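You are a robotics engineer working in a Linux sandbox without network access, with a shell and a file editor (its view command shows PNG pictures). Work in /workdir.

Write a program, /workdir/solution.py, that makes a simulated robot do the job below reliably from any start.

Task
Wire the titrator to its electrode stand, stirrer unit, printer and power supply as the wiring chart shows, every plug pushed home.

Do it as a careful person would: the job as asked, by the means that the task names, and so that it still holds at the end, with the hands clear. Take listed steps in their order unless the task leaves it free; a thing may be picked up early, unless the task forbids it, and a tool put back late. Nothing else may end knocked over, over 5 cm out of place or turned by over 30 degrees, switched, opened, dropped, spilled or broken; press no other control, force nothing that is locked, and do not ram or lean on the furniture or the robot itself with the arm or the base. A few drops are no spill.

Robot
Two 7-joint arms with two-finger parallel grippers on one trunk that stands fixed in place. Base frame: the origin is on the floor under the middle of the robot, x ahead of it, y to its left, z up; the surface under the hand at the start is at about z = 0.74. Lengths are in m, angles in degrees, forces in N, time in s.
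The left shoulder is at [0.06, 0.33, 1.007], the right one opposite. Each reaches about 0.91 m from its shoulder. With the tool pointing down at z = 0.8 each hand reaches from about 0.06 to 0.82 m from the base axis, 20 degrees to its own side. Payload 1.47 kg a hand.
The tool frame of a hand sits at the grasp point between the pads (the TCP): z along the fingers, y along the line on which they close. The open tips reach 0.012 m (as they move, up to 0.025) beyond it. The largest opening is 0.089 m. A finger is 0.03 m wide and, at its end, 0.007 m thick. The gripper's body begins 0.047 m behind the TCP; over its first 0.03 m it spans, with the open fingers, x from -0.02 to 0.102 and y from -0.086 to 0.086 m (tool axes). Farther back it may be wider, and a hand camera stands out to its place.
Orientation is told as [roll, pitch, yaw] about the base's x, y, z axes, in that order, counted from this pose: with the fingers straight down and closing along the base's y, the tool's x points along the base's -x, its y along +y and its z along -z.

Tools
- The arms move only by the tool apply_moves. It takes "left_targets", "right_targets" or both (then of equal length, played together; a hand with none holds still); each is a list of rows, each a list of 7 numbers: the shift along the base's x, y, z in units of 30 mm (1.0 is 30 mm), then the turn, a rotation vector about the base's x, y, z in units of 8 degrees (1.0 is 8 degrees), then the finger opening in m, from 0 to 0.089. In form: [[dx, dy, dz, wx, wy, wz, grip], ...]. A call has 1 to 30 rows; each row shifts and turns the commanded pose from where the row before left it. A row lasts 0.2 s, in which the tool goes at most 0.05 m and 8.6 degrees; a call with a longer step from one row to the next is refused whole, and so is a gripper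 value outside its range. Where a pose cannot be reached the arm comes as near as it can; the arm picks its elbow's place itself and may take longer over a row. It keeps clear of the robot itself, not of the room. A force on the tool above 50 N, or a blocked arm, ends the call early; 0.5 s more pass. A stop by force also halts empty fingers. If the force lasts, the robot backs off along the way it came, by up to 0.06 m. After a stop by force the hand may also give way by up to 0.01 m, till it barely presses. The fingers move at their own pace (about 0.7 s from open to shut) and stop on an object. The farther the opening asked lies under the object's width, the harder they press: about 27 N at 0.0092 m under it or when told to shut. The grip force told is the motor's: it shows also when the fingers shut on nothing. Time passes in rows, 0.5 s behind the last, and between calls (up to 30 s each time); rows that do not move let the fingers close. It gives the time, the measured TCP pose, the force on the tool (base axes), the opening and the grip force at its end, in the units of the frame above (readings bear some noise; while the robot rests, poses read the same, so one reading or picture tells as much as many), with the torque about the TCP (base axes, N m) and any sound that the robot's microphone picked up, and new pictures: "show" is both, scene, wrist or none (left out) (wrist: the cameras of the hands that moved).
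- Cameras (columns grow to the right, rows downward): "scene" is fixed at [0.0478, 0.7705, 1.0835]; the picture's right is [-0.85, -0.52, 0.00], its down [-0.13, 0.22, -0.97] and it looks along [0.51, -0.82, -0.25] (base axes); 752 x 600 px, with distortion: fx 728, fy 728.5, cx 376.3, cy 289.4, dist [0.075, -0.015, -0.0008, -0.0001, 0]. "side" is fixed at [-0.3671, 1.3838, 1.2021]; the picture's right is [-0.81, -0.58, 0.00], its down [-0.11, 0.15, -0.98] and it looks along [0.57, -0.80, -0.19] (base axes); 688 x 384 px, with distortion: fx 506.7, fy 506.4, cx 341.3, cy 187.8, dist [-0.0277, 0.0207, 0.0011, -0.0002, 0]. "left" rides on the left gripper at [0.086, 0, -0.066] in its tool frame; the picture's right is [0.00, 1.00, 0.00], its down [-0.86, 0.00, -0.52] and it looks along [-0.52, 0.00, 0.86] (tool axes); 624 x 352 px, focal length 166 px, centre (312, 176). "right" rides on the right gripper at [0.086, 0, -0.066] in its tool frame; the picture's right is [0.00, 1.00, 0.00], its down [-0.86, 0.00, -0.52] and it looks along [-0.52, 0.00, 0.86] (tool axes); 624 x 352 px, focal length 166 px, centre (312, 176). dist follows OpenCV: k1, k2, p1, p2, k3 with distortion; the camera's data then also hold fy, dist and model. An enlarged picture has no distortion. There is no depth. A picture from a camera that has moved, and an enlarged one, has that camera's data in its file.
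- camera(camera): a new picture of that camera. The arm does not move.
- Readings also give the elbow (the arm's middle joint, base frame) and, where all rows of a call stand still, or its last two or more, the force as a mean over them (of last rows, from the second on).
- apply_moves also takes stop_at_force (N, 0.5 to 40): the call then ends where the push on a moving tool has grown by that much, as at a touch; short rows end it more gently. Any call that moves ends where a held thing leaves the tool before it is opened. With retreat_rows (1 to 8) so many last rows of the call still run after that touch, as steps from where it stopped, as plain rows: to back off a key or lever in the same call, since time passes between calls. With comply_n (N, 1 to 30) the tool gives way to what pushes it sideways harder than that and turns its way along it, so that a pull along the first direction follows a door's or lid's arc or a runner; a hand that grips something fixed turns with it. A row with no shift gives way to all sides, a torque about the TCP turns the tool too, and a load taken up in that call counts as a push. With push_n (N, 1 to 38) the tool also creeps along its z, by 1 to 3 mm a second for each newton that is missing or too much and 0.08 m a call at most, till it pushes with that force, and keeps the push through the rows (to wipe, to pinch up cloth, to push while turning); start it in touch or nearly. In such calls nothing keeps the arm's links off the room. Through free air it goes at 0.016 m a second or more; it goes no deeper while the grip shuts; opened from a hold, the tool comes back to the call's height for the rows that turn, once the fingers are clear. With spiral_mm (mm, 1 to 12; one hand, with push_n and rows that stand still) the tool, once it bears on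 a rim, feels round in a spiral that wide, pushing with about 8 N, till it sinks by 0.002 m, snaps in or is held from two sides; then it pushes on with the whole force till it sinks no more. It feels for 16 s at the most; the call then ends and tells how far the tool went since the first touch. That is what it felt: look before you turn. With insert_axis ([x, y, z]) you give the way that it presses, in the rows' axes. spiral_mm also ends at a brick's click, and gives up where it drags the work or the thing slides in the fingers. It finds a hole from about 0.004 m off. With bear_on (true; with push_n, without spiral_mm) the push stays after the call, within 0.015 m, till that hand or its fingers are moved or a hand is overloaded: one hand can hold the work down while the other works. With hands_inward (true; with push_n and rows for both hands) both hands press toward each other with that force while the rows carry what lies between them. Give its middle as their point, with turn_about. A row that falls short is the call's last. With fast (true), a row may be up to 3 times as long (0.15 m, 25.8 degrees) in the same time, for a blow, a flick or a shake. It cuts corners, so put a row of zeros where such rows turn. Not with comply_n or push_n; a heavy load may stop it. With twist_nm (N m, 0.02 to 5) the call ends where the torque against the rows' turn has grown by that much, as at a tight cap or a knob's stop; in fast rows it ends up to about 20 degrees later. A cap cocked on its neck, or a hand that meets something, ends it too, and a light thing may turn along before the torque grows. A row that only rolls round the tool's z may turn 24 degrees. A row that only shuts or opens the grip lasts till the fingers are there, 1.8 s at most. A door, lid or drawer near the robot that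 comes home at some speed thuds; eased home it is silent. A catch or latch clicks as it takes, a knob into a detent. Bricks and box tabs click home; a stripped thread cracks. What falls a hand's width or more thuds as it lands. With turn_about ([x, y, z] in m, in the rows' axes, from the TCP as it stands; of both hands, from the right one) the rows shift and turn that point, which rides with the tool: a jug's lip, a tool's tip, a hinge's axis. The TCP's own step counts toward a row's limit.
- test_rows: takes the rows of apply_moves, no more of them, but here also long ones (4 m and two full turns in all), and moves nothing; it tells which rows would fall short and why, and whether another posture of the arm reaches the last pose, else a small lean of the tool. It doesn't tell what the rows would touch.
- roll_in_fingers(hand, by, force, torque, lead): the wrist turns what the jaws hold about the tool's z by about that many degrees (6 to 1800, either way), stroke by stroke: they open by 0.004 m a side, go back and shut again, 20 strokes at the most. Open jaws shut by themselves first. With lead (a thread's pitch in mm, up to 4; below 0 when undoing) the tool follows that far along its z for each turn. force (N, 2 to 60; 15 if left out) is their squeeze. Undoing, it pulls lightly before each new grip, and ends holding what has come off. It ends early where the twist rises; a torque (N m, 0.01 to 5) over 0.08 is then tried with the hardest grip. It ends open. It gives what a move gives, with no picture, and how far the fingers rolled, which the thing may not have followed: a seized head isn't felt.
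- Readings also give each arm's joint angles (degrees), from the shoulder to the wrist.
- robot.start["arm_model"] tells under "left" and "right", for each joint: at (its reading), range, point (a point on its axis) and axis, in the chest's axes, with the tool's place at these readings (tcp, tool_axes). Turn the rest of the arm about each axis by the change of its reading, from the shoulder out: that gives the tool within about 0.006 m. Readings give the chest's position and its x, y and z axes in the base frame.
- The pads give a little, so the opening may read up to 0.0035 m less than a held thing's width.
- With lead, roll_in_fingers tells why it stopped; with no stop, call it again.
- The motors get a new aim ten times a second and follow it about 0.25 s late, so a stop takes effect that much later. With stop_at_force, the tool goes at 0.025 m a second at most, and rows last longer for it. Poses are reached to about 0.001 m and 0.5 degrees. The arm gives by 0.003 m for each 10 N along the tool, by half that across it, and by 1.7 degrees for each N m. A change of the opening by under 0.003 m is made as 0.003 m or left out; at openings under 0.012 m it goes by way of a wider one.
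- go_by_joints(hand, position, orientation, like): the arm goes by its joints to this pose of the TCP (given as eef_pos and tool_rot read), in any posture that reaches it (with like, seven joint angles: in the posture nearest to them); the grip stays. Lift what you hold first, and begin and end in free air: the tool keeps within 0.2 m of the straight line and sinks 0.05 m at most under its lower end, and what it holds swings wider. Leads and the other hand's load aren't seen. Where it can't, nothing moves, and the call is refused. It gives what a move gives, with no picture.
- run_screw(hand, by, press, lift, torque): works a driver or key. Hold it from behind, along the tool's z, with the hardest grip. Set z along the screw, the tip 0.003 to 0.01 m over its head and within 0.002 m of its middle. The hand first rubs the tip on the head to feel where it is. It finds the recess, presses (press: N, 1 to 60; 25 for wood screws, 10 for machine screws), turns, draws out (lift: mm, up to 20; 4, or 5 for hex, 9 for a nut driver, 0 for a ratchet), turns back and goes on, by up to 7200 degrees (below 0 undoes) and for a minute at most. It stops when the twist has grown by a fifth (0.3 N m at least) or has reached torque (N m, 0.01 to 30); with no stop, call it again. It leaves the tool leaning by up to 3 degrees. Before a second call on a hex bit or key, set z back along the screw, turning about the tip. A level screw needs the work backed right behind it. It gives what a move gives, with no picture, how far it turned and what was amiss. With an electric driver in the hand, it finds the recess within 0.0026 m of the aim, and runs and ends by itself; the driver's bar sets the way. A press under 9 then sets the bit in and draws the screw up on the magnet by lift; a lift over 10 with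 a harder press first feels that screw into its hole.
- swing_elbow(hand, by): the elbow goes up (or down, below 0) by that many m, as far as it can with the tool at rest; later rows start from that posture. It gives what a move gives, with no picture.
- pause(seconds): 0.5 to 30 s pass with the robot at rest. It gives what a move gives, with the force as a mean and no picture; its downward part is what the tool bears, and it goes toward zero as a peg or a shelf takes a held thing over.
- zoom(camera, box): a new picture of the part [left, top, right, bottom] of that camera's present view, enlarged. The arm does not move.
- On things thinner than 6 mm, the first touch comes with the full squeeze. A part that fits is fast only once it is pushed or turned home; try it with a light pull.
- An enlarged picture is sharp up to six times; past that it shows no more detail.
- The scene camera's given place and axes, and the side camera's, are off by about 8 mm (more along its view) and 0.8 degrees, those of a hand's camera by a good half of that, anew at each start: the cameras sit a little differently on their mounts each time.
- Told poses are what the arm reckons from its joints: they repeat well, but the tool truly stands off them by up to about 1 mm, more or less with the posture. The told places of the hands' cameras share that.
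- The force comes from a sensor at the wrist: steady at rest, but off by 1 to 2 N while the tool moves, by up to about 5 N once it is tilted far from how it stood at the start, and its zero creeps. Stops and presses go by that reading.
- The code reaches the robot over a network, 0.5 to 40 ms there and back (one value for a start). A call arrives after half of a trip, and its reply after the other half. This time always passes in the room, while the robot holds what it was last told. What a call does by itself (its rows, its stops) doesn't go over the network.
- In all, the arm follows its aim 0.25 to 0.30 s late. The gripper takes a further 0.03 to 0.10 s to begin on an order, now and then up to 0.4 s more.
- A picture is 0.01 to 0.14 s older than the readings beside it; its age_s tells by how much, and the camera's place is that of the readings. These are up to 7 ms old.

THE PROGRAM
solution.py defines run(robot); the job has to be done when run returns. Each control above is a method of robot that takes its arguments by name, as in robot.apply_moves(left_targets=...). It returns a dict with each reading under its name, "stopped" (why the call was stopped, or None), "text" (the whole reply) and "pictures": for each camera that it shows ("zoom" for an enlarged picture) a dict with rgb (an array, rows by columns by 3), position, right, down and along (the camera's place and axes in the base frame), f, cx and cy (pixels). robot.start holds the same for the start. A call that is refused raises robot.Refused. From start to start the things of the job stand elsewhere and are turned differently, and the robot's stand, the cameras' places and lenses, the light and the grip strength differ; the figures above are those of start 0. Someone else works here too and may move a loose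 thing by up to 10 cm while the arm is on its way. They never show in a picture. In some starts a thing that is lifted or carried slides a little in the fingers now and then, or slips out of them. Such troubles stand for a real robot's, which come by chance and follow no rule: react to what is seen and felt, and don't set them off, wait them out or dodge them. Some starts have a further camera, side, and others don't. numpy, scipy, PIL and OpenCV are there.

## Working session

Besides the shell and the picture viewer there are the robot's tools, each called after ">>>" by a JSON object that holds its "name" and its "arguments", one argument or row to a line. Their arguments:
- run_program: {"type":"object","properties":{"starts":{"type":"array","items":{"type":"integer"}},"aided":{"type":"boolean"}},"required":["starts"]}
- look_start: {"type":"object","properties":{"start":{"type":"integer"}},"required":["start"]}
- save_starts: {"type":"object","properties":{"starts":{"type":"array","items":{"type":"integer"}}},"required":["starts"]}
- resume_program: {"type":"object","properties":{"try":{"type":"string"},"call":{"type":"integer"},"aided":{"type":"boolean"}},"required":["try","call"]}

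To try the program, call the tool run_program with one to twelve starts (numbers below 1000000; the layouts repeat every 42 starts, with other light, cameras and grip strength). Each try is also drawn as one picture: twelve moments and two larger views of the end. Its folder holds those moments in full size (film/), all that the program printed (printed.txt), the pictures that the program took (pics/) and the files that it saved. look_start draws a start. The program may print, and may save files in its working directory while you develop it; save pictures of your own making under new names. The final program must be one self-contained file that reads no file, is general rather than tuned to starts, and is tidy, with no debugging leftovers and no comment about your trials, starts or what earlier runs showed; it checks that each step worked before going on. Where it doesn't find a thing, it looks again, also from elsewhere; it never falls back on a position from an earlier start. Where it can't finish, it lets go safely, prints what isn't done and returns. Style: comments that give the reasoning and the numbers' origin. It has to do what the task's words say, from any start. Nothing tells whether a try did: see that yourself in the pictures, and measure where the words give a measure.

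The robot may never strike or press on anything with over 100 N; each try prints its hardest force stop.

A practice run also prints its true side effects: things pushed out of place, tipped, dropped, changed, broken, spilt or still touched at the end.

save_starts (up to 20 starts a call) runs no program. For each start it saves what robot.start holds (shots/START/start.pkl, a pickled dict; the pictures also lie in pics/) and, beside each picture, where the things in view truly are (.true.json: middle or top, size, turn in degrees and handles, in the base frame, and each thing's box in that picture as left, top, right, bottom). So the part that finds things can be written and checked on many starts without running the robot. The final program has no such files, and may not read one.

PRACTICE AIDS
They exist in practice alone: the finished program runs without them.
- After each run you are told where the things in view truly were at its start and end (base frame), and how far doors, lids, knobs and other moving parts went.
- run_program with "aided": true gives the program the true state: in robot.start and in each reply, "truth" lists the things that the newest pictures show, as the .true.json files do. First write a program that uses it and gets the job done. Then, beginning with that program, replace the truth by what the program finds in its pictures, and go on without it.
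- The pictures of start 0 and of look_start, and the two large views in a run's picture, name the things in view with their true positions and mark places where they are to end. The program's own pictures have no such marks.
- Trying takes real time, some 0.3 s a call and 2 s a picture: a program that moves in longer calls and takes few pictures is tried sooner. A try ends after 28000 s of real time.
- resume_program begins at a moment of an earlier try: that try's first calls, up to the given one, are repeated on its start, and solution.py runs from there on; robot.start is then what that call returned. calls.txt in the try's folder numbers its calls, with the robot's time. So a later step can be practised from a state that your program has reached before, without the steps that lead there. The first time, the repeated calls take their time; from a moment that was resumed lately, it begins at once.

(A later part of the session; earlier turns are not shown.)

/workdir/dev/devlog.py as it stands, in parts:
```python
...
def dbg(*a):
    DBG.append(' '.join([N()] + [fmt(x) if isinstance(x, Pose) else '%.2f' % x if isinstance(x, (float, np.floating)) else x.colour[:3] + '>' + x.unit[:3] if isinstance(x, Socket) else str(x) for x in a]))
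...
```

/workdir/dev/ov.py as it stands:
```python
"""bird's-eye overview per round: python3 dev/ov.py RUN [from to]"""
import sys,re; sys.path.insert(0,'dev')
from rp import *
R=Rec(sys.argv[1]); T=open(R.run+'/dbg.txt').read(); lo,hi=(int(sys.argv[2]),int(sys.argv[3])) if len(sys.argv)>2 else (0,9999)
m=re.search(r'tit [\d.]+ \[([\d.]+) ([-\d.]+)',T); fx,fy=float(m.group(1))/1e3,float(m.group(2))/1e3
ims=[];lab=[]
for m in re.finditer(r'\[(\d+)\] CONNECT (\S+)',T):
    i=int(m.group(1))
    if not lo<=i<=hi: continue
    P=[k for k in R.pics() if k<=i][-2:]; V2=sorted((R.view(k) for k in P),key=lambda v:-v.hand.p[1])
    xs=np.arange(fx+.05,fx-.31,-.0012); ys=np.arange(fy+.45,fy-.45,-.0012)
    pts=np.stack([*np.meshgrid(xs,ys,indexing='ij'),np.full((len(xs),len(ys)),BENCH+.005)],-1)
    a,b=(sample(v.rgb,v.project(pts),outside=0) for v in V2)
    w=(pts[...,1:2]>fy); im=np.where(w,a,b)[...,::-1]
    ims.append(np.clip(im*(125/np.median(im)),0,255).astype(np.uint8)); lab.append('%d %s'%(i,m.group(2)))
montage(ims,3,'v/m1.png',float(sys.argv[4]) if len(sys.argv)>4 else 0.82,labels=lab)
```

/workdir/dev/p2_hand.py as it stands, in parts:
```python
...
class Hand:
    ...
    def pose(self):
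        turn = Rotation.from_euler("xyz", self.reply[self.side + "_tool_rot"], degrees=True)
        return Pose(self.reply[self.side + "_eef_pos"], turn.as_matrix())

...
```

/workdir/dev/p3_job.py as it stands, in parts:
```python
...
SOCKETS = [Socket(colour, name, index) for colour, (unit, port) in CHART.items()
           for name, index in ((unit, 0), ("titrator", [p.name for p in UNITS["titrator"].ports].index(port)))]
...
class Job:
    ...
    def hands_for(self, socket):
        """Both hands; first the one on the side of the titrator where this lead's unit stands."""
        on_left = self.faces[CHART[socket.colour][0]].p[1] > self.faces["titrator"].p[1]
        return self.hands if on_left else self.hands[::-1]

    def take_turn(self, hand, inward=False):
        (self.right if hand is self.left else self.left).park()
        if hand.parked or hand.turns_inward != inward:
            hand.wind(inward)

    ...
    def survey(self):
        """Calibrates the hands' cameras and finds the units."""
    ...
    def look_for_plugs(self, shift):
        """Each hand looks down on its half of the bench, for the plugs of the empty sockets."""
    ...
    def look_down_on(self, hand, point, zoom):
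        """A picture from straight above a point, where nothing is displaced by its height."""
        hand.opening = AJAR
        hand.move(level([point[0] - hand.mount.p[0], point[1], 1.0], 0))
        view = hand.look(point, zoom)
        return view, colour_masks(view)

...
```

```bash
cd /workdir && grep -v "    push" runs/015_start16/dbg.txt | cut -c1-200 | grep -v "  plugs" | head -220
```

```text
[3] left wound False [30. -47. -40. 125. -28. 93. -136.] 
[8] left calibrated 0.83 [2.5 7.0 13.6|0.2 -0.2 0.4]
[13] right wound False [30. -47. -40. 125. -28. 93. -137.] 
[18] right calibrated 0.80 [0.3 7.2 2.2|-0.5 -0.4 0.2]
[21] survey sti 0.86 [524.0 305.6 786.0|0.0 0.0 0.0] pri 0.82 [518.0 -94.4 786.0|0.0 0.0 0.0] tit 0.79 [521.0 99.4 786.0|0.0 0.0 0.0] pow 0.78 [491.8 -230.4 786.0|0.0 0.0 6.0] ele 0.73 [497.0 435.6 78
[25] plugs red 0.86 [421.1 78.3 746.5|0.0 0.0 10.0] 46 0.81 [412.1 125.3 746.5|0.0 0.0 10.0] 46 0.79 [423.9 82.8 746.5|0.0 0.0 10.0] 14 0.79 [413.9 128.8 746.5|0.0 0.0 0.0] 30
[25] plugs yellow 0.81 [396.9 372.8 746.5|0.0 0.0 10.0] 46 0.77 [409.9 318.8 746.5|0.0 0.0 10.0] 46
[25] plugs blue 0.81 [430.1 -110.7 746.5|0.0 0.0 10.0] 46 0.79 [439.1 -165.7 746.5|0.0 0.0 10.0] 46
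[25] plugs black 0.82 [423.1 24.3 746.5|0.0 0.0 10.0] 46 0.82 [427.1 -27.7 746.5|0.0 0.0 0.0] 46 0.57 [425.9 29.8 746.5|0.0 0.0 10.0] 19 0.51 [428.9 -22.2 746.5|0.0 0.0 0.0] 4
[25] plan 1.58 bla>pow bla>tit red>ele red>tit blu>tit blu>pri yel>tit yel>sti
[25] CONNECT bla>pow [427.1 -27.7 746.5|0.0 0.0 0.0] failures 0 wound 0
[28] right wound False [30. -46. -40. 125. -28. 93. -137.] 
[31] above 0.73 [2.6 1.4 0.0|0.0 0.0 5.6] 0.50
[31] entry [0. 0. 30.] 0 direct 0 solid 0
[34] hover [-3.1 2.1 0.0|0.0 0.0 -3.0] 0.99
[36] down [0.5 0.6 -0.6|-0.1 0.4 0.1] False
[37] width 15.90 [8.6 -0.0 -19.8|0.0 0.0 0.0]
[40] hold 15.90 [7.7 0.1 -19.6|-0.0 -0.5 -0.0] 0.87
[42] face power supply 0.84 fit [-1.4 1.7 0.4|0.0 0.1 -1.9] 1.00
[45] hold 15.90 [7.7 0.0 -19.6|-0.0 -0.4 0.0] 1.00
[45] lineup face [-1.1 -1.3 -2.0|-0.0 -0.1 0.0] 0.84
[47] touch [0.69 0.09 0.47] [-0.76 -0.75 0.8]
[48] push [2.12 0.13 0.26] [-4.9 -1.15 3.7] 
[49] push [3.38 0.09 0.21] [-7.05 -0.49 4.1] 
[50] push [4.77 0.12 0.46] [-7.8 0.27 2.3] 
[51] push [5.96 -0.01 0.5] [-13.56 -0.32 5.4] 
[52] push [6.33 -0.06 0.5] [-15.31 0.41 4.] 
[53] push [10.4 -0.05 0.71] [-10.05 -0.27 -1.2] SNAP
[54] push [10.31 -0.01 0.83] [-4.1 0.2 -3.1] 
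[54] pushed True 10.05 slid -0.19
[61] plugs red 0.83 [416.5 68.0 746.5|0.0 0.0 20.0] 46 0.82 [411.5 126.0 746.5|0.0 0.0 10.0] 46 0.78 [418.6 71.1 746.5|0.0 0.0 20.0] 13 0.78 [414.6 129.1 746.5|0.0 0.0 10.0] 29
[61] plugs yellow 0.81 [396.6 373.1 746.5|0.0 0.0 10.0] 46 0.77 [410.6 318.1 746.5|0.0 0.0 10.0] 46
[61] plugs blue 0.80 [438.5 -165.0 746.5|0.0 0.0 10.0] 46 0.79 [429.5 -111.0 746.5|0.0 0.0 10.0] 46
[61] plugs black 0.76 [426.5 27.0 746.5|0.0 0.0 40.0] 46 0.55 [427.6 31.1 746.5|0.0 0.0 30.0] 11
[61] plan 1.32 blu>tit blu>pri bla>tit red>ele red>tit yel>tit yel>sti
[61] CONNECT blu>tit [429.5 -111.0 746.5|0.0 0.0 10.0] failures 0 wound 0
[64] right wound False [30. -47. -40. 125. -28. 93. -137.] 
[67] above 0.91 [2.3 0.2 0.0|0.0 0.0 -1.0] 1.00
[67] entry [0. 0. 30.] 0 direct 0 solid 0
[70] hover [-1.7 0.6 0.0|0.0 0.0 0.3] 1.00
[72] down [-0.6 0.4 -0.7|0.3 0.1 0.1] False
[73] width 15.90 [9.7 -0.0 -19.8|0.0 0.0 0.0]
[76] hold 15.90 [9.4 0.1 -19.9|-0.1 0.2 0.3] 1.00
[78] face titrator 0.87 fit [-9.7 -0.9 0.7|0.0 -0.0 1.9] 1.00
[81] hold 15.90 [9.4 0.1 -20.0|-0.2 0.4 0.2] 1.00
[81] lineup face [-0.0 1.0 -1.5|0.1 -0.0 -0.0] 0.96
[85] touch [2.31 -0.15 -0.59] [-0.79 0.33 -0.2]
[86] push [3.71 -0.06 -0.49] [-4.22 -0.46 -0.3] 
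[87] push [4.74 0.41 -0.7] [-6.46 -1.69 0.7] 
[88] push [5.01 0.46 -0.66] [-9.45 -1.39 2.] 
[89] push [6.09 0.43 -0.65] [-11.45 -1.32 2.6] 
[90] push [6.49 0.5 -0.65] [-13.27 -1.76 2.1] 
[91] push [10.42 0.52 -0.79] [-7.87 1.16 -1.8] SNAP
[92] push [10.43 0.4 -0.83] [-3.74 1.93 -2.1] 
[92] pushed True 7.87 slid 0.93
[99] plugs red 0.86 [411.0 122.8 746.5|0.0 0.0 10.0] 46 0.80 [414.6 128.3 746.5|0.0 0.0 10.0] 28 0.69 [418.6 70.3 746.5|0.0 0.0 20.0] 11 0.64 [415.0 64.8 746.5|0.0 0.0 20.0] 46
[99] plugs yellow 0.80 [397.6 372.3 746.5|0.0 0.0 10.0] 46 0.78 [410.6 317.3 746.5|0.0 0.0 10.0] 46
[99] plugs blue 0.75 [443.0 -162.2 746.5|0.0 0.0 -40.0] 46
[99] plugs black 0.77 [425.0 23.8 746.5|0.0 0.0 40.0] 34 0.59 [313.0 -44.2 746.5|0.0 0.0 70.0] 37 0.48 [425.6 28.3 746.5|0.0 0.0 40.0] 10
[99] plan 0.59 red>ele red>tit bla>tit blu>pri yel>tit yel>sti
[99] CONNECT red>ele [411.0 122.8 746.5|0.0 0.0 10.0] failures 0 wound 0
[102] left wound False [30. -46. -40. 125. -28. 93. -137.] 
[105] above 0.89 [4.3 3.3 0.0|0.0 0.0 -3.0] 1.00
[105] entry [0. 0. 30.] 0 direct 0 solid 0
[108] hover [-1.5 0.5 0.0|0.0 0.0 0.1] 0.97
[110] down [0.0 0.4 0.1|-0.1 -0.0 0.2] False
[111] width 15.90 [9.0 -0.0 -20.6|0.0 0.0 0.0]
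[114] hold 15.90 [7.9 -0.0 -20.4|-0.0 -0.4 0.1] 0.98
[116] face electrode stand 0.75 fit [-4.8 -3.4 2.5|0.1 -0.0 0.8] 1.00
[119] hold 15.90 [7.7 0.0 -20.4|-0.0 -0.6 0.2] 0.74
[119] lineup face [0.3 1.0 -2.8|-0.1 -0.0 -0.0] 1.00
[121] touch [1.9 0.59 -0.38] [-0.62 0.38 -0.2]
[122] push [3.45 0.25 -0.3] [-5.32 0.39 2.2] 
[123] push [6.11 0.38 -0.48] [-2.79 -0.31 -1.9] 
[124] push [7.64 0.5 -0.32] [-8.92 0.34 1.5] 
[125] push [8.8 0.42 -0.58] [-11.01 0.06 2.9] 
[126] push [12.84 0.68 -0.42] [-7.98 -0.62 0.7] SNAP
[127] push [12.95 0.66 -0.24] [1.62 -0.44 -6.7] 
[127] pushed True 7.98 slid -1.55
[134] plugs red 0.62 [478.1 63.2 746.5|0.0 0.0 -30.0] 46 0.60 [475.2 62.7 746.5|0.0 0.0 -40.0] 25
[134] plugs yellow 0.72 [397.1 372.2 746.5|0.0 0.0 10.0] 46 0.65 [411.1 318.2 746.5|0.0 0.0 10.0] 46
[134] plugs blue 0.78 [445.2 -158.3 746.5|0.0 0.0 -50.0] 46
[134] plugs black 0.52 [456.2 45.7 746.5|0.0 0.0 -30.0] 46 0.41 [475.2 42.7 746.5|0.0 0.0 0.0] 46 0.40 [460.1 52.2 746.5|0.0 0.0 -50.0] 36
[134] plan 0.78 yel>tit yel>sti red>tit bla>tit blu>pri
[134] CONNECT yel>tit [411.1 318.2 746.5|0.0 0.0 10.0] failures 0 wound 0
[137] left wound False [30. -46. -40. 125. -28. 94. -137.] 
[140] above 0.77 [1.0 1.6 0.0|0.0 0.0 4.1] 0.95
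[140] entry [24. 0. 30.] 0 direct 297 solid 0
[143] hover [-2.7 -0.8 0.0|0.0 0.0 -0.4] 0.79
[145] down [-0.7 -0.2 -0.6|-0.0 -0.2 -0.2] False
[146] width 15.90 [9.6 0.0 -22.4|0.0 0.0 0.0]
[149] hold 15.90 [8.1 -0.0 -22.4|0.0 -0.4 -0.2] 0.88
[151] face titrator 0.79 fit [0.6 3.5 4.3|-0.1 -0.1 -0.4] 0.99
[154] hold 15.90 [7.8 0.1 -22.1|0.0 -0.0 -0.1] 0.52
[154] lineup face [0.8 -1.7 -2.7|0.0 0.2 -0.1] 0.90
[156] touch [1.99 0.03 -1.] [0.1 0.1 -1.]
[157] push [4.16 0.35 -1.26] [-4.74 2.62 -0.1] 
[158] push [5.04 0.43 -1.44] [-5.76 1.64 0.1] 
[159] push [7.64 0.41 -1.34] [-7.28 1.08 0.6] 
[160] push [8.61 0.36 -1.3] [-11.27 1.18 2.2] 
[161] push [9.17 0.51 -1.56] [-13.66 1.74 3.5] 
[162] push [13.51 0.59 -1.41] [-8.12 -0.7 -1.5] SNAP
[163] push [13.53 0.67 -1.33] [-3.12 -0.82 -3.5] 
[163] pushed True 8.12 slid 0.03
[170] plugs red 0.67 [475.4 72.3 746.5|0.0 0.0 -30.0] 46 0.62 [475.1 70.3 746.5|0.0 0.0 -30.0] 24
[170] plugs yellow 0.69 [401.4 368.3 746.5|0.0 0.0 50.0] 46
[170] plugs blue 0.77 [446.1 -158.7 746.5|0.0 0.0 -50.0] 46 0.45 [450.1 77.3 746.5|0.0 0.0 130.0] 10
[170] plugs black 0.50 [460.1 45.3 746.5|0.0 0.0 -40.0] 46 0.42 [458.4 58.3 746.5|0.0 0.0 -40.0] 46
[170] plan 0.82 yel>sti red>tit bla>tit blu>pri
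[170] CONNECT yel>sti [401.4 368.3 746.5|0.0 0.0 50.0] failures 0 wound 0
[173] left wound False [30. -46. -40. 125. -28. 93. -137.] 
[176] above 0.71 [0.9 -1.2 0.0|0.0 0.0 4.4] 0.78
[176] entry [0. -32. 30.] 5 direct 182 solid 0
[179] hover [-0.1 4.4 0.0|0.0 0.0 -0.0] 0.79
[181] down [0.5 0.3 -0.4|0.0 0.0 0.1] False
[183] width 15.90 [8.6 0.0 -22.7|0.0 0.0 0.0]
[186] hold 15.90 [8.1 -0.1 -22.6|-0.1 -0.4 0.0] 0.95
[188] face stirrer unit 0.87 fit [-5.0 -1.6 2.6|0.1 -0.1 0.2] 1.00
[191] hold 15.90 [7.6 0.1 -22.1|-0.1 0.5 0.1] 0.54
[191] lineup face [0.4 1.3 -2.7|-0.0 0.0 -0.1] 1.00
[193] touch [1.75 0.14 -0.4] [-1.1 0.1 0.]
[194] push [3. 0.14 -0.53] [-5.5 1.51 0.2] 
[195] push [5.72 0.19 -0.36] [-5.1 0.81 -0.8] 
[196] push [7.26 0.21 -0.59] [-10.8 1.52 2.6] 
[197] push [7.96 0.21 -0.6] [-12.7 0.72 2.9] 
[198] push [12.32 0.4 -0.46] [-7.7 -0.19 -0.9] SNAP
[199] push [12.33 0.4 -0.38] [-1.1 -2.1 -6.] 
[199] pushed True 7.70 slid -1.17
[206] plugs red 0.62 [458.9 79.2 746.5|0.0 0.0 -30.0] 23 0.59 [460.5 76.0 746.5|0.0 0.0 -10.0] 46
[206] plugs yellow
[206] plugs blue 0.79 [444.9 -157.8 746.5|0.0 0.0 -50.0] 46 0.43 [451.9 74.2 746.5|0.0 0.0 140.0] 9
[206] plugs black 0.48 [432.9 62.2 746.5|0.0 0.0 150.0] 10
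[206] plan 0.00 red>tit bla>tit blu>pri
[206] CONNECT red>tit [458.9 79.2 746.5|0.0 0.0 -30.0] failures 0 wound 0
[209] left wound False [30. -46. -40. 125. -28. 93. -137.] 
[212] above 0.79 [0.3 -2.0 0.0|0.0 0.0 5.9] 0.50
[212] entry None None direct 494 solid 129
[216] left wound False [32. -47. -40. 125. -29. 94. -136.] 
[218] DRAW left red>tit [458.9 79.2 746.5|0.0 0.0 -30.0] wound 0 at 9 cost 221 [356.5 120.4 765.0|0.0 0.0 122.0] to [313.47 180.36 746.5]
[220] down [0.8 0.1 0.4|0.0 0.0 -0.2] True
[221] pinched 3.70
[222] drawn [337.0 149.1 778.3|-0.6 -0.1 122.1] 3.70 stopped in row 7 (left hand): the force on the tool changed 
[225] TROUBLE there is no room beside the red plug
[229] plugs red 0.59 [448.5 81.6 746.5|0.0 0.0 -20.0] 46 0.52 [453.8 74.6 746.5|0.0 0.0 -50.0] 1
[229] plugs yellow
[229] plugs blue 0.79 [446.8 -158.4 746.5|0.0 0.0 -50.0] 46
[229] plugs black 0.58 [424.8 67.6 746.5|0.0 0.0 140.0] 2
[229] plan 0.00 red>tit bla>tit blu>pri
[229] CONNECT red>tit [448.5 81.6 746.5|0.0 0.0 -20.0] failures 1 wound 0
[232] left wound False [30. -46. -40. 125. -28. 93. -137.] 
[235] above 0.83 [-0.3 -1.2 0.0|0.0 0.0 -2.9] 1.00
[235] entry [24. 0. 23.] 195 direct 462 solid 0
[238] hover [-1.2 -2.6 0.0|0.0 0.0 -0.2] 0.90
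[240] down [24.3 -0.6 8.5|-0.2 -0.1 0.1] True
[242] TROUBLE the fingers met something beside the red plug
[246] plugs red 0.59 [448.5 81.7 746.5|0.0 0.0 -20.0] 46 0.51 [453.7 73.7 746.5|0.0 0.0 -50.0] 1
[246] plugs yellow
[246] plugs blue 0.78 [445.7 -159.3 746.5|0.0 0.0 -50.0] 46
[246] plugs black 0.56 [425.7 65.7 746.5|0.0 0.0 140.0] 2
[246] plan 0.00 red>tit bla>tit blu>pri
[246] CONNECT red>tit [448.5 81.7 746.5|0.0 0.0 -20.0] failures 2 wound 0
[249] left wound False [30. -46. -40. 125. -28. 93. -137.] 
[252] above 0.82 [0.9 -1.6 0.0|0.0 0.0 -3.2] 1.00
[252] entry None None direct 458 solid 36
[256] left wound False [31. -47. -40. 125. -28. 94. -136.] 
[258] DRAW left red>tit [448.5 81.7 746.5|0.0 0.0 -20.0] wound 7 at 12 cost 227 [338.1 155.4 765.0|0.0 0.0 102.0] to [313.47 295.36 746.5]
[260] down [0.1 -0.3 3.9|0.1 -0.2 0.0] True
[261] pinched 0.00
[262] drawn [314.4 295.8 768.7|0.3 -0.1 102.0] 0.00 
[265] TROUBLE there is no room beside the red plug
[269] plugs red 0.61 [448.5 79.6 746.5|0.0 0.0 -20.0] 46 0.51 [453.1 73.4 746.5|0.0 0.0 -50.0] 1
[269] plugs yellow
[269] plugs blue 0.77 [445.1 -158.6 746.5|0.0 0.0 -50.0] 46
[269] plugs black 0.58 [425.1 66.4 746.5|0.0 0.0 140.0] 2
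[269] plan 0.00 red>tit bla>tit blu>pri
[269] CONNECT bla>tit [425.1 66.4 746.5|0.0 0.0 140.0] failures 0 wound 0
[272] left wound False [30. -46. -40. 125. -28. 93. -137.] 
[277] TROUBLE the black plug is not where it was seen
[281] plugs red 0.62 [450.1 82.6 746.5|0.0 0.0 -20.0] 46 0.50 [453.7 73.1 746.5|0.0 0.0 -50.0] 1
[281] plugs yellow
[281] plugs blue 0.77 [445.7 -158.9 746.5|0.0 0.0 -50.0] 46
[281] plugs black 0.42 [426.7 65.1 746.5|0.0 0.0 140.0] 1
[281] plan 0.00 red>tit blu>pri
[281] CONNECT blu>pri [445.7 -158.9 746.5|0.0 0.0 -50.0] failures 0 wound 0
[284] right wound False [30. -46. -40. 125. -27. 93. -137.] 
[287] above 0.90 [0.6 1.6 0.0|0.0 0.0 -2.3] 1.00
[287] entry [0. 0. 30.] 0 direct 0 solid 0
[290] hover [-0.6 -4.1 0.0|0.0 0.0 -0.0] 1.00
[292] down [-0.0 -0.4 -0.1|0.1 0.0 0.1] False
[293] width 15.90 [9.1 0.0 -20.4|0.0 0.0 0.0]
[296] hold 15.90 [8.5 -0.0 -20.5|-0.0 0.4 0.1] 1.00
[298] face printer 0.86 fit [-2.9 2.4 1.0|0.1 0.2 1.7] 0.98
[301] hold 15.90 [8.5 0.0 -20.5|-0.0 0.5 -0.1] 1.00
[301] lineup face [-0.8 -1.2 -1.4|-0.1 -0.2 -0.0] 0.80
[304] touch [2.96 -0.45 -0.66] [-0.9 0.03 -0.5]
[305] push [3.72 -0.41 -0.68] [-5.32 -0.54 0.5] 
[306] push [4.96 -0.47 -0.82] [-8.01 -0.26 1.3] 
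[307] push [5.34 -0.42 -0.76] [-9.62 -0.41 1.3] 
[308] push [6.24 -0.29 -0.62] [-12.94 -1.21 2.4] 
[309] push [10.78 -0.39 -0.7] [-9. 0.17 -0.4] SNAP
[310] push [10.66 -1.37 -0.14] [-0.46 1.31 -6.9] 
[310] pushed True 9.00 slid 1.16
[317] plugs red 0.61 [445.3 77.2 746.5|0.0 0.0 -30.0] 21 0.61 [449.9 79.3 746.5|0.0 0.0 -20.0] 46
[317] plugs yellow
[317] plugs blue
[317] plugs black 0.41 [407.9 84.3 746.5|0.0 0.0 150.0] 5
[317] plan 0.00 red>tit
[317] CONNECT red>tit [445.3 77.2 746.5|0.0 0.0 -30.0] failures 3 wound 0
[320] left wound False [30. -46. -40. 125. -28. 93. -137.] 
[323] above 0.83 [1.7 4.7 0.0|0.0 0.0 6.2] 1.00
[323] entry None None direct 474 solid 83
[327] left wound False [31. -47. -40. 125. -28. 94. -136.] 
[329] DRAW left red>tit [445.3 77.2 746.5|0.0 0.0 -30.0] wound 0 at 8 cost 254 [352.3 119.1 765.0|0.0 0.0 124.0] to [313.47 179.07 746.5]
[331] down [-0.2 -1.2 3.3|-0.1 0.3 0.1] True
[332] pinched 3.00
[333] drawn [312.4 179.0 768.7|0.3 0.4 124.1] 2.20 
[336] TROUBLE there is no room beside the red plug
[340] plugs red 0.72 [391.0 111.6 746.5|0.0 0.0 -20.0] 13 0.53 [392.0 112.9 746.5|0.0 0.0 -20.0] 46
[340] plugs yellow
[340] plugs blue
```

```bash
cd /workdir && rm -f v/m1.png && python3 dev/ov.py 015_start16 0 400 0.8 && grep -v "    push" runs/015_start16/dbg.txt | cut -c1-160 | grep -E "CONNECT|TROUBLE|DRAW|drawn|pushed|width|inspect" | sed -n 38,200p; cat runs/015_start16/printed.txt
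```

```text
[359] TROUBLE there is no room beside the red plug
[363] CONNECT bla>tit [403.7 132.3 746.5|0.0 0.0 -10.0] failures 1 wound 4
[368] DRAW right bla>tit [403.7 132.3 746.5|0.0 0.0 -10.0] wound 7 at 6 cost 849 [334.8 173.0 765.0|0.0 0.0 -60.0] to [313.47 32.99 746.5]
[372] drawn [322.9 87.8 778.6|-0.1 -0.2 -60.3] 3.30 stopped in row 11 (right hand): the force on the tool change
[375] TROUBLE the black plug lies badly
[379] CONNECT bla>tit [365.9 9.5 746.5|-0.0 -0.0 -90.0] failures 2 wound 0
[392] TROUBLE the fingers met something beside the black plug
[396] CONNECT red>tit [338.1 45.5 746.5|-0.0 -0.0 -90.0] failures 5 wound 0
[411] TROUBLE the fingers missed the red plug
[415] CONNECT bla>tit [360.3 -25.9 746.5|0.0 0.0 -80.0] failures 3 wound 0
[428] TROUBLE the fingers met something beside the black plug
[432] CONNECT red>tit [314.9 27.2 746.5|-0.0 -0.0 -90.0] failures 6 wound 0
[445] width 13.30 [9.1 0.0 -22.9|0.0 0.0 0.0]
[476] pushed False 41.22 slid 31.16
[484] TROUBLE the plug or its cord caught on something
[488] CONNECT bla>tit [323.6 -52.8 746.5|-0.0 -0.0 -100.0] failures 4 wound 0
[493] DRAW right bla>tit [323.6 -52.8 746.5|-0.0 -0.0 -100.0] wound 0 at 3 cost 216 [350.4 -8.4 765.0|-0.0 -0.0 -118.0] to [381.44 51.57 746.5]
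[497] drawn [381.6 51.6 768.8|-0.2 0.0 -118.1] 1.50 
[500] TROUBLE the black plug lies badly
[504] CONNECT bla>tit [510.3 43.3 746.5|0.0 0.0 100.0] failures 5 wound 0
[512] TROUBLE the black plug is not where it was seen
[516] CONNECT bla>tit [505.3 118.3 746.5|-0.0 -0.0 -90.0] failures 6 wound 0
[524] TROUBLE the black plug is not where it was seen
[528] CONNECT red>tit [491.4 179.6 746.5|0.0 0.0 -70.0] failures 7 wound 0
[542] DRAW left red>tit [491.4 179.6 746.5|0.0 0.0 -70.0] wound 0 at 3 cost 72 [458.8 220.1 765.0|0.0 0.0 -14.0] to [401.44 260.12 746.5]
[546] drawn [401.5 260.0 769.5|-0.3 -0.2 -14.0] 3.00 
[549] TROUBLE there is no room beside the red plug
[553] CONNECT red>tit [447.7 230.5 746.5|0.0 0.0 -60.0] failures 8 wound 0
[567] width 20.40 [8.9 0.0 -20.5|0.0 0.0 0.0]
[573] TROUBLE the red plug is not squarely in the fingers
[577] CONNECT bla>tit [318.9 2.1 746.5|-0.0 -0.0 -100.0] failures 7 wound 0
[585] TROUBLE the black plug is not where it was seen
[589] CONNECT red>tit [430.9 158.6 746.5|0.0 0.0 -50.0] failures 9 wound 0
[601] width 20.40 [8.8 -0.0 -20.3|0.0 0.0 0.0]
[607] TROUBLE the red plug is not squarely in the fingers
[611] CONNECT red>tit [440.8 237.9 746.5|0.0 0.0 0.0] failures 10 wound 0
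[623] width 20.40 [9.3 0.0 -20.4|0.0 0.0 0.0]
[629] TROUBLE the red plug is not squarely in the fingers
[633] CONNECT red>tit [419.8 154.5 746.5|0.0 0.0 -60.0] failures 11 wound 0
[645] width 20.40 [8.2 0.0 -20.0|0.0 0.0 0.0]
[651] TROUBLE the red plug is not squarely in the fingers
[655] CONNECT red>tit [442.1 231.1 746.5|0.0 0.0 -10.0] failures 12 wound 0
[667] width 20.40 [8.9 0.0 -20.9|0.0 0.0 0.0]
[673] TROUBLE the red plug is not squarely in the fingers
[677] CONNECT bla>tit [342.3 18.2 746.5|0.0 0.0 -10.0] failures 8 wound 0
[685] TROUBLE the black plug is not where it was seen
[689] CONNECT red>tit [437.7 175.2 746.5|0.0 0.0 -40.0] failures 13 wound 0
[701] width 20.40 [9.1 0.0 -20.5|0.0 0.0 0.0]
[707] TROUBLE the red plug is not squarely in the fingers
[711] CONNECT red>tit [404.4 229.6 746.5|0.0 0.0 -20.0] failures 14 wound 0
[723] width 20.40 [8.3 0.0 -20.3|0.0 0.0 0.0]
[729] TROUBLE the red plug is not squarely in the fingers
Not done: the red lead is not plugged into the titrator.
Not done: the black lead is not plugged into the titrator.
```

View /workdir/v/m1.png

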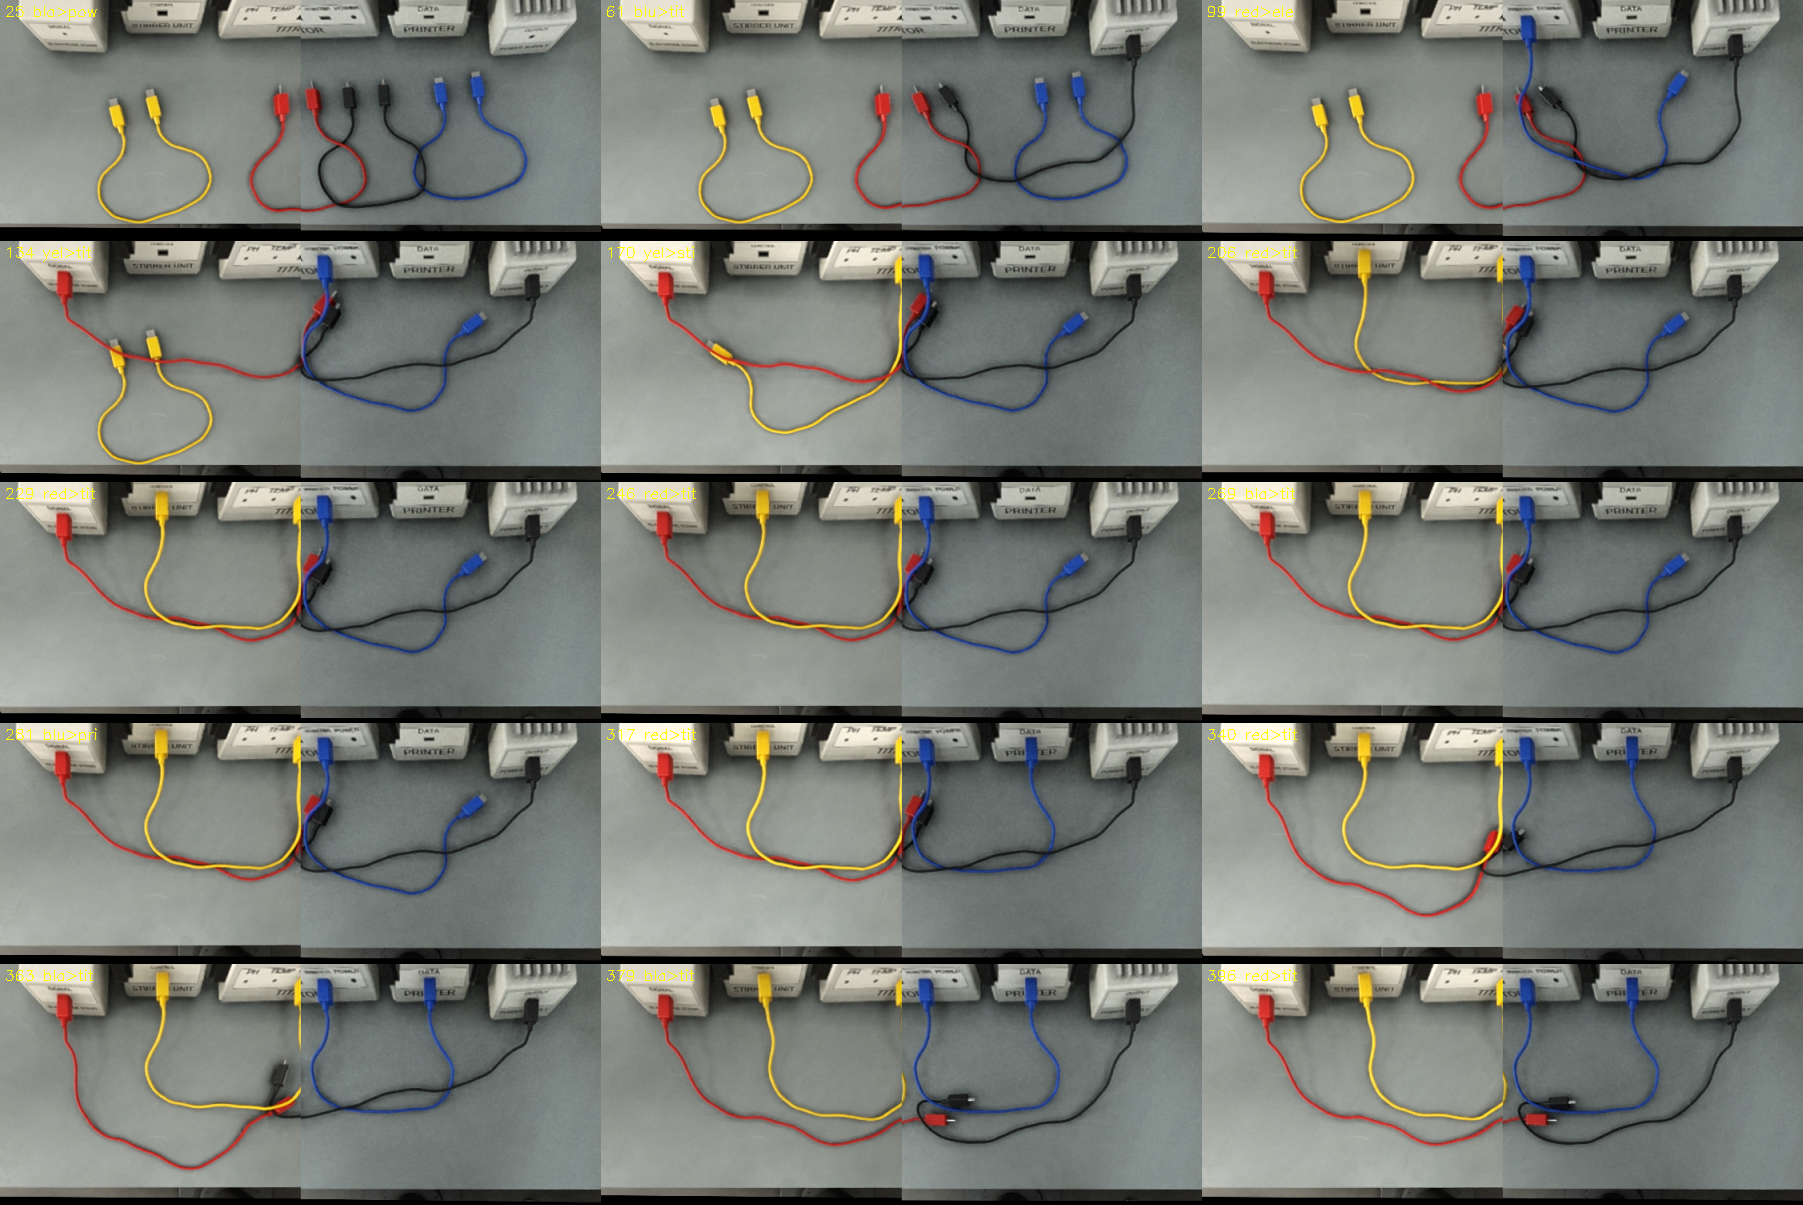

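```bash
cd /workdir; ls dev; cat dev/x2.py; cat build.sh; ls shots | wc -l; nproc
```

```text
ba.py
ba2.py
ba3.py
cal0.pkl
cal1.pkl
cal3.pkl
devlog.py
e1.py
e2.py
e3.py
e4.py
ev.py
f1.py
f2.py
face_ele.png
face_pow.png
face_pri.png
face_sti.png
face_tit.png
geo.py
held.pkl
hl.py
holds.pkl
holds.py
lib.py
ov.py
p1_vision.py
p1_vision_011.py
p2_hand.py
p2_hand_014.py
p3_job.py
p3_job_011.py
p3_job_014.py
rp.py
sol_011.py
sub.py
t1.py
t10.py
t11.py
t12.py
t13.py
t14.py
t15.py
t16.py
t17.py
t18.py
t19.py
t2.py
t20.py
t21.py
t22.py
t23.py
t24.py
t3.py
t4.py
t5.py
t6.py
t7.py
t8.py
t9.py
x1.py
x2.py

_survey = Job.survey
def survey(self):
    _survey(self)
    for socket in sorted(SOCKETS, key=lambda s: (self.hands_for(s)[0].side, self.port(s).p[1])):
        self.inspect(socket)
Job.survey = survey
#!/bin/bash
# build.sh dev | final
cd /workdir
if [ "$1" = final ]; then cat dev/p1_vision.py dev/p2_hand.py dev/p3_job.py | grep -v '^ *dbg(' > solution.py
else cat dev/p1_vision.py dev/p2_hand.py dev/p3_job.py dev/devlog.py > solution.py; fi
python3 -c "import solution" && wc -l solution.py
46
2
```

```bash
cd /workdir
cat > dev/x3.py <<'E'

def _cross(a, b):
    out = []
    for i in range(len(a) - 1):
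        for j in range(len(b) - 1):
            d, e, w = (a[i + 1] - a[i])[:2], (b[j + 1] - b[j])[:2], (b[j] - a[i])[:2]
            det = d[0] * e[1] - d[1] * e[0]
            if abs(det) < 1e-12: continue
            s, t = (w[0] * e[1] - w[1] * e[0]) / det, (w[0] * d[1] - w[1] * d[0]) / det
            if 0 <= s < 1 and 0 <= t < 1: out.append(a[i] + s * (a[i + 1] - a[i]))
    return out
def work(self):
    self.survey()
    self.look_for_plugs((0, 0))
    _pk.dump({tuple(s): (l.pose.p, l.pose.R, l.cord) for s, l in self.loose.items()}, open('loose.pkl', 'wb'))
    for a, b in itertools.combinations([s for s in self.loose if s.unit == 'titrator'], 2):
        X = _cross(self.loose[a].cord, self.loose[b].cord)
        dbg('CROSS', a, b, *[x * 1e3 for x in X])
        if X and self.hands_for(a) != self.hands_for(b):
            hand = self.left if X[0][1] > 0 else self.right
            self.take_turn(hand)
            self.look_down_on(hand, np.mean(X[:2], 0), 3.2)
            for x in X[:2]:
                self.look_down_on(hand, x, 6)
    self.done = set(SOCKETS)
Job.work = work
E
cat dev/p1_vision.py dev/p2_hand.py dev/p3_job.py dev/x3.py dev/devlog.py > solution.py; python3 -c "import solution"
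```

```text
(no output)
```

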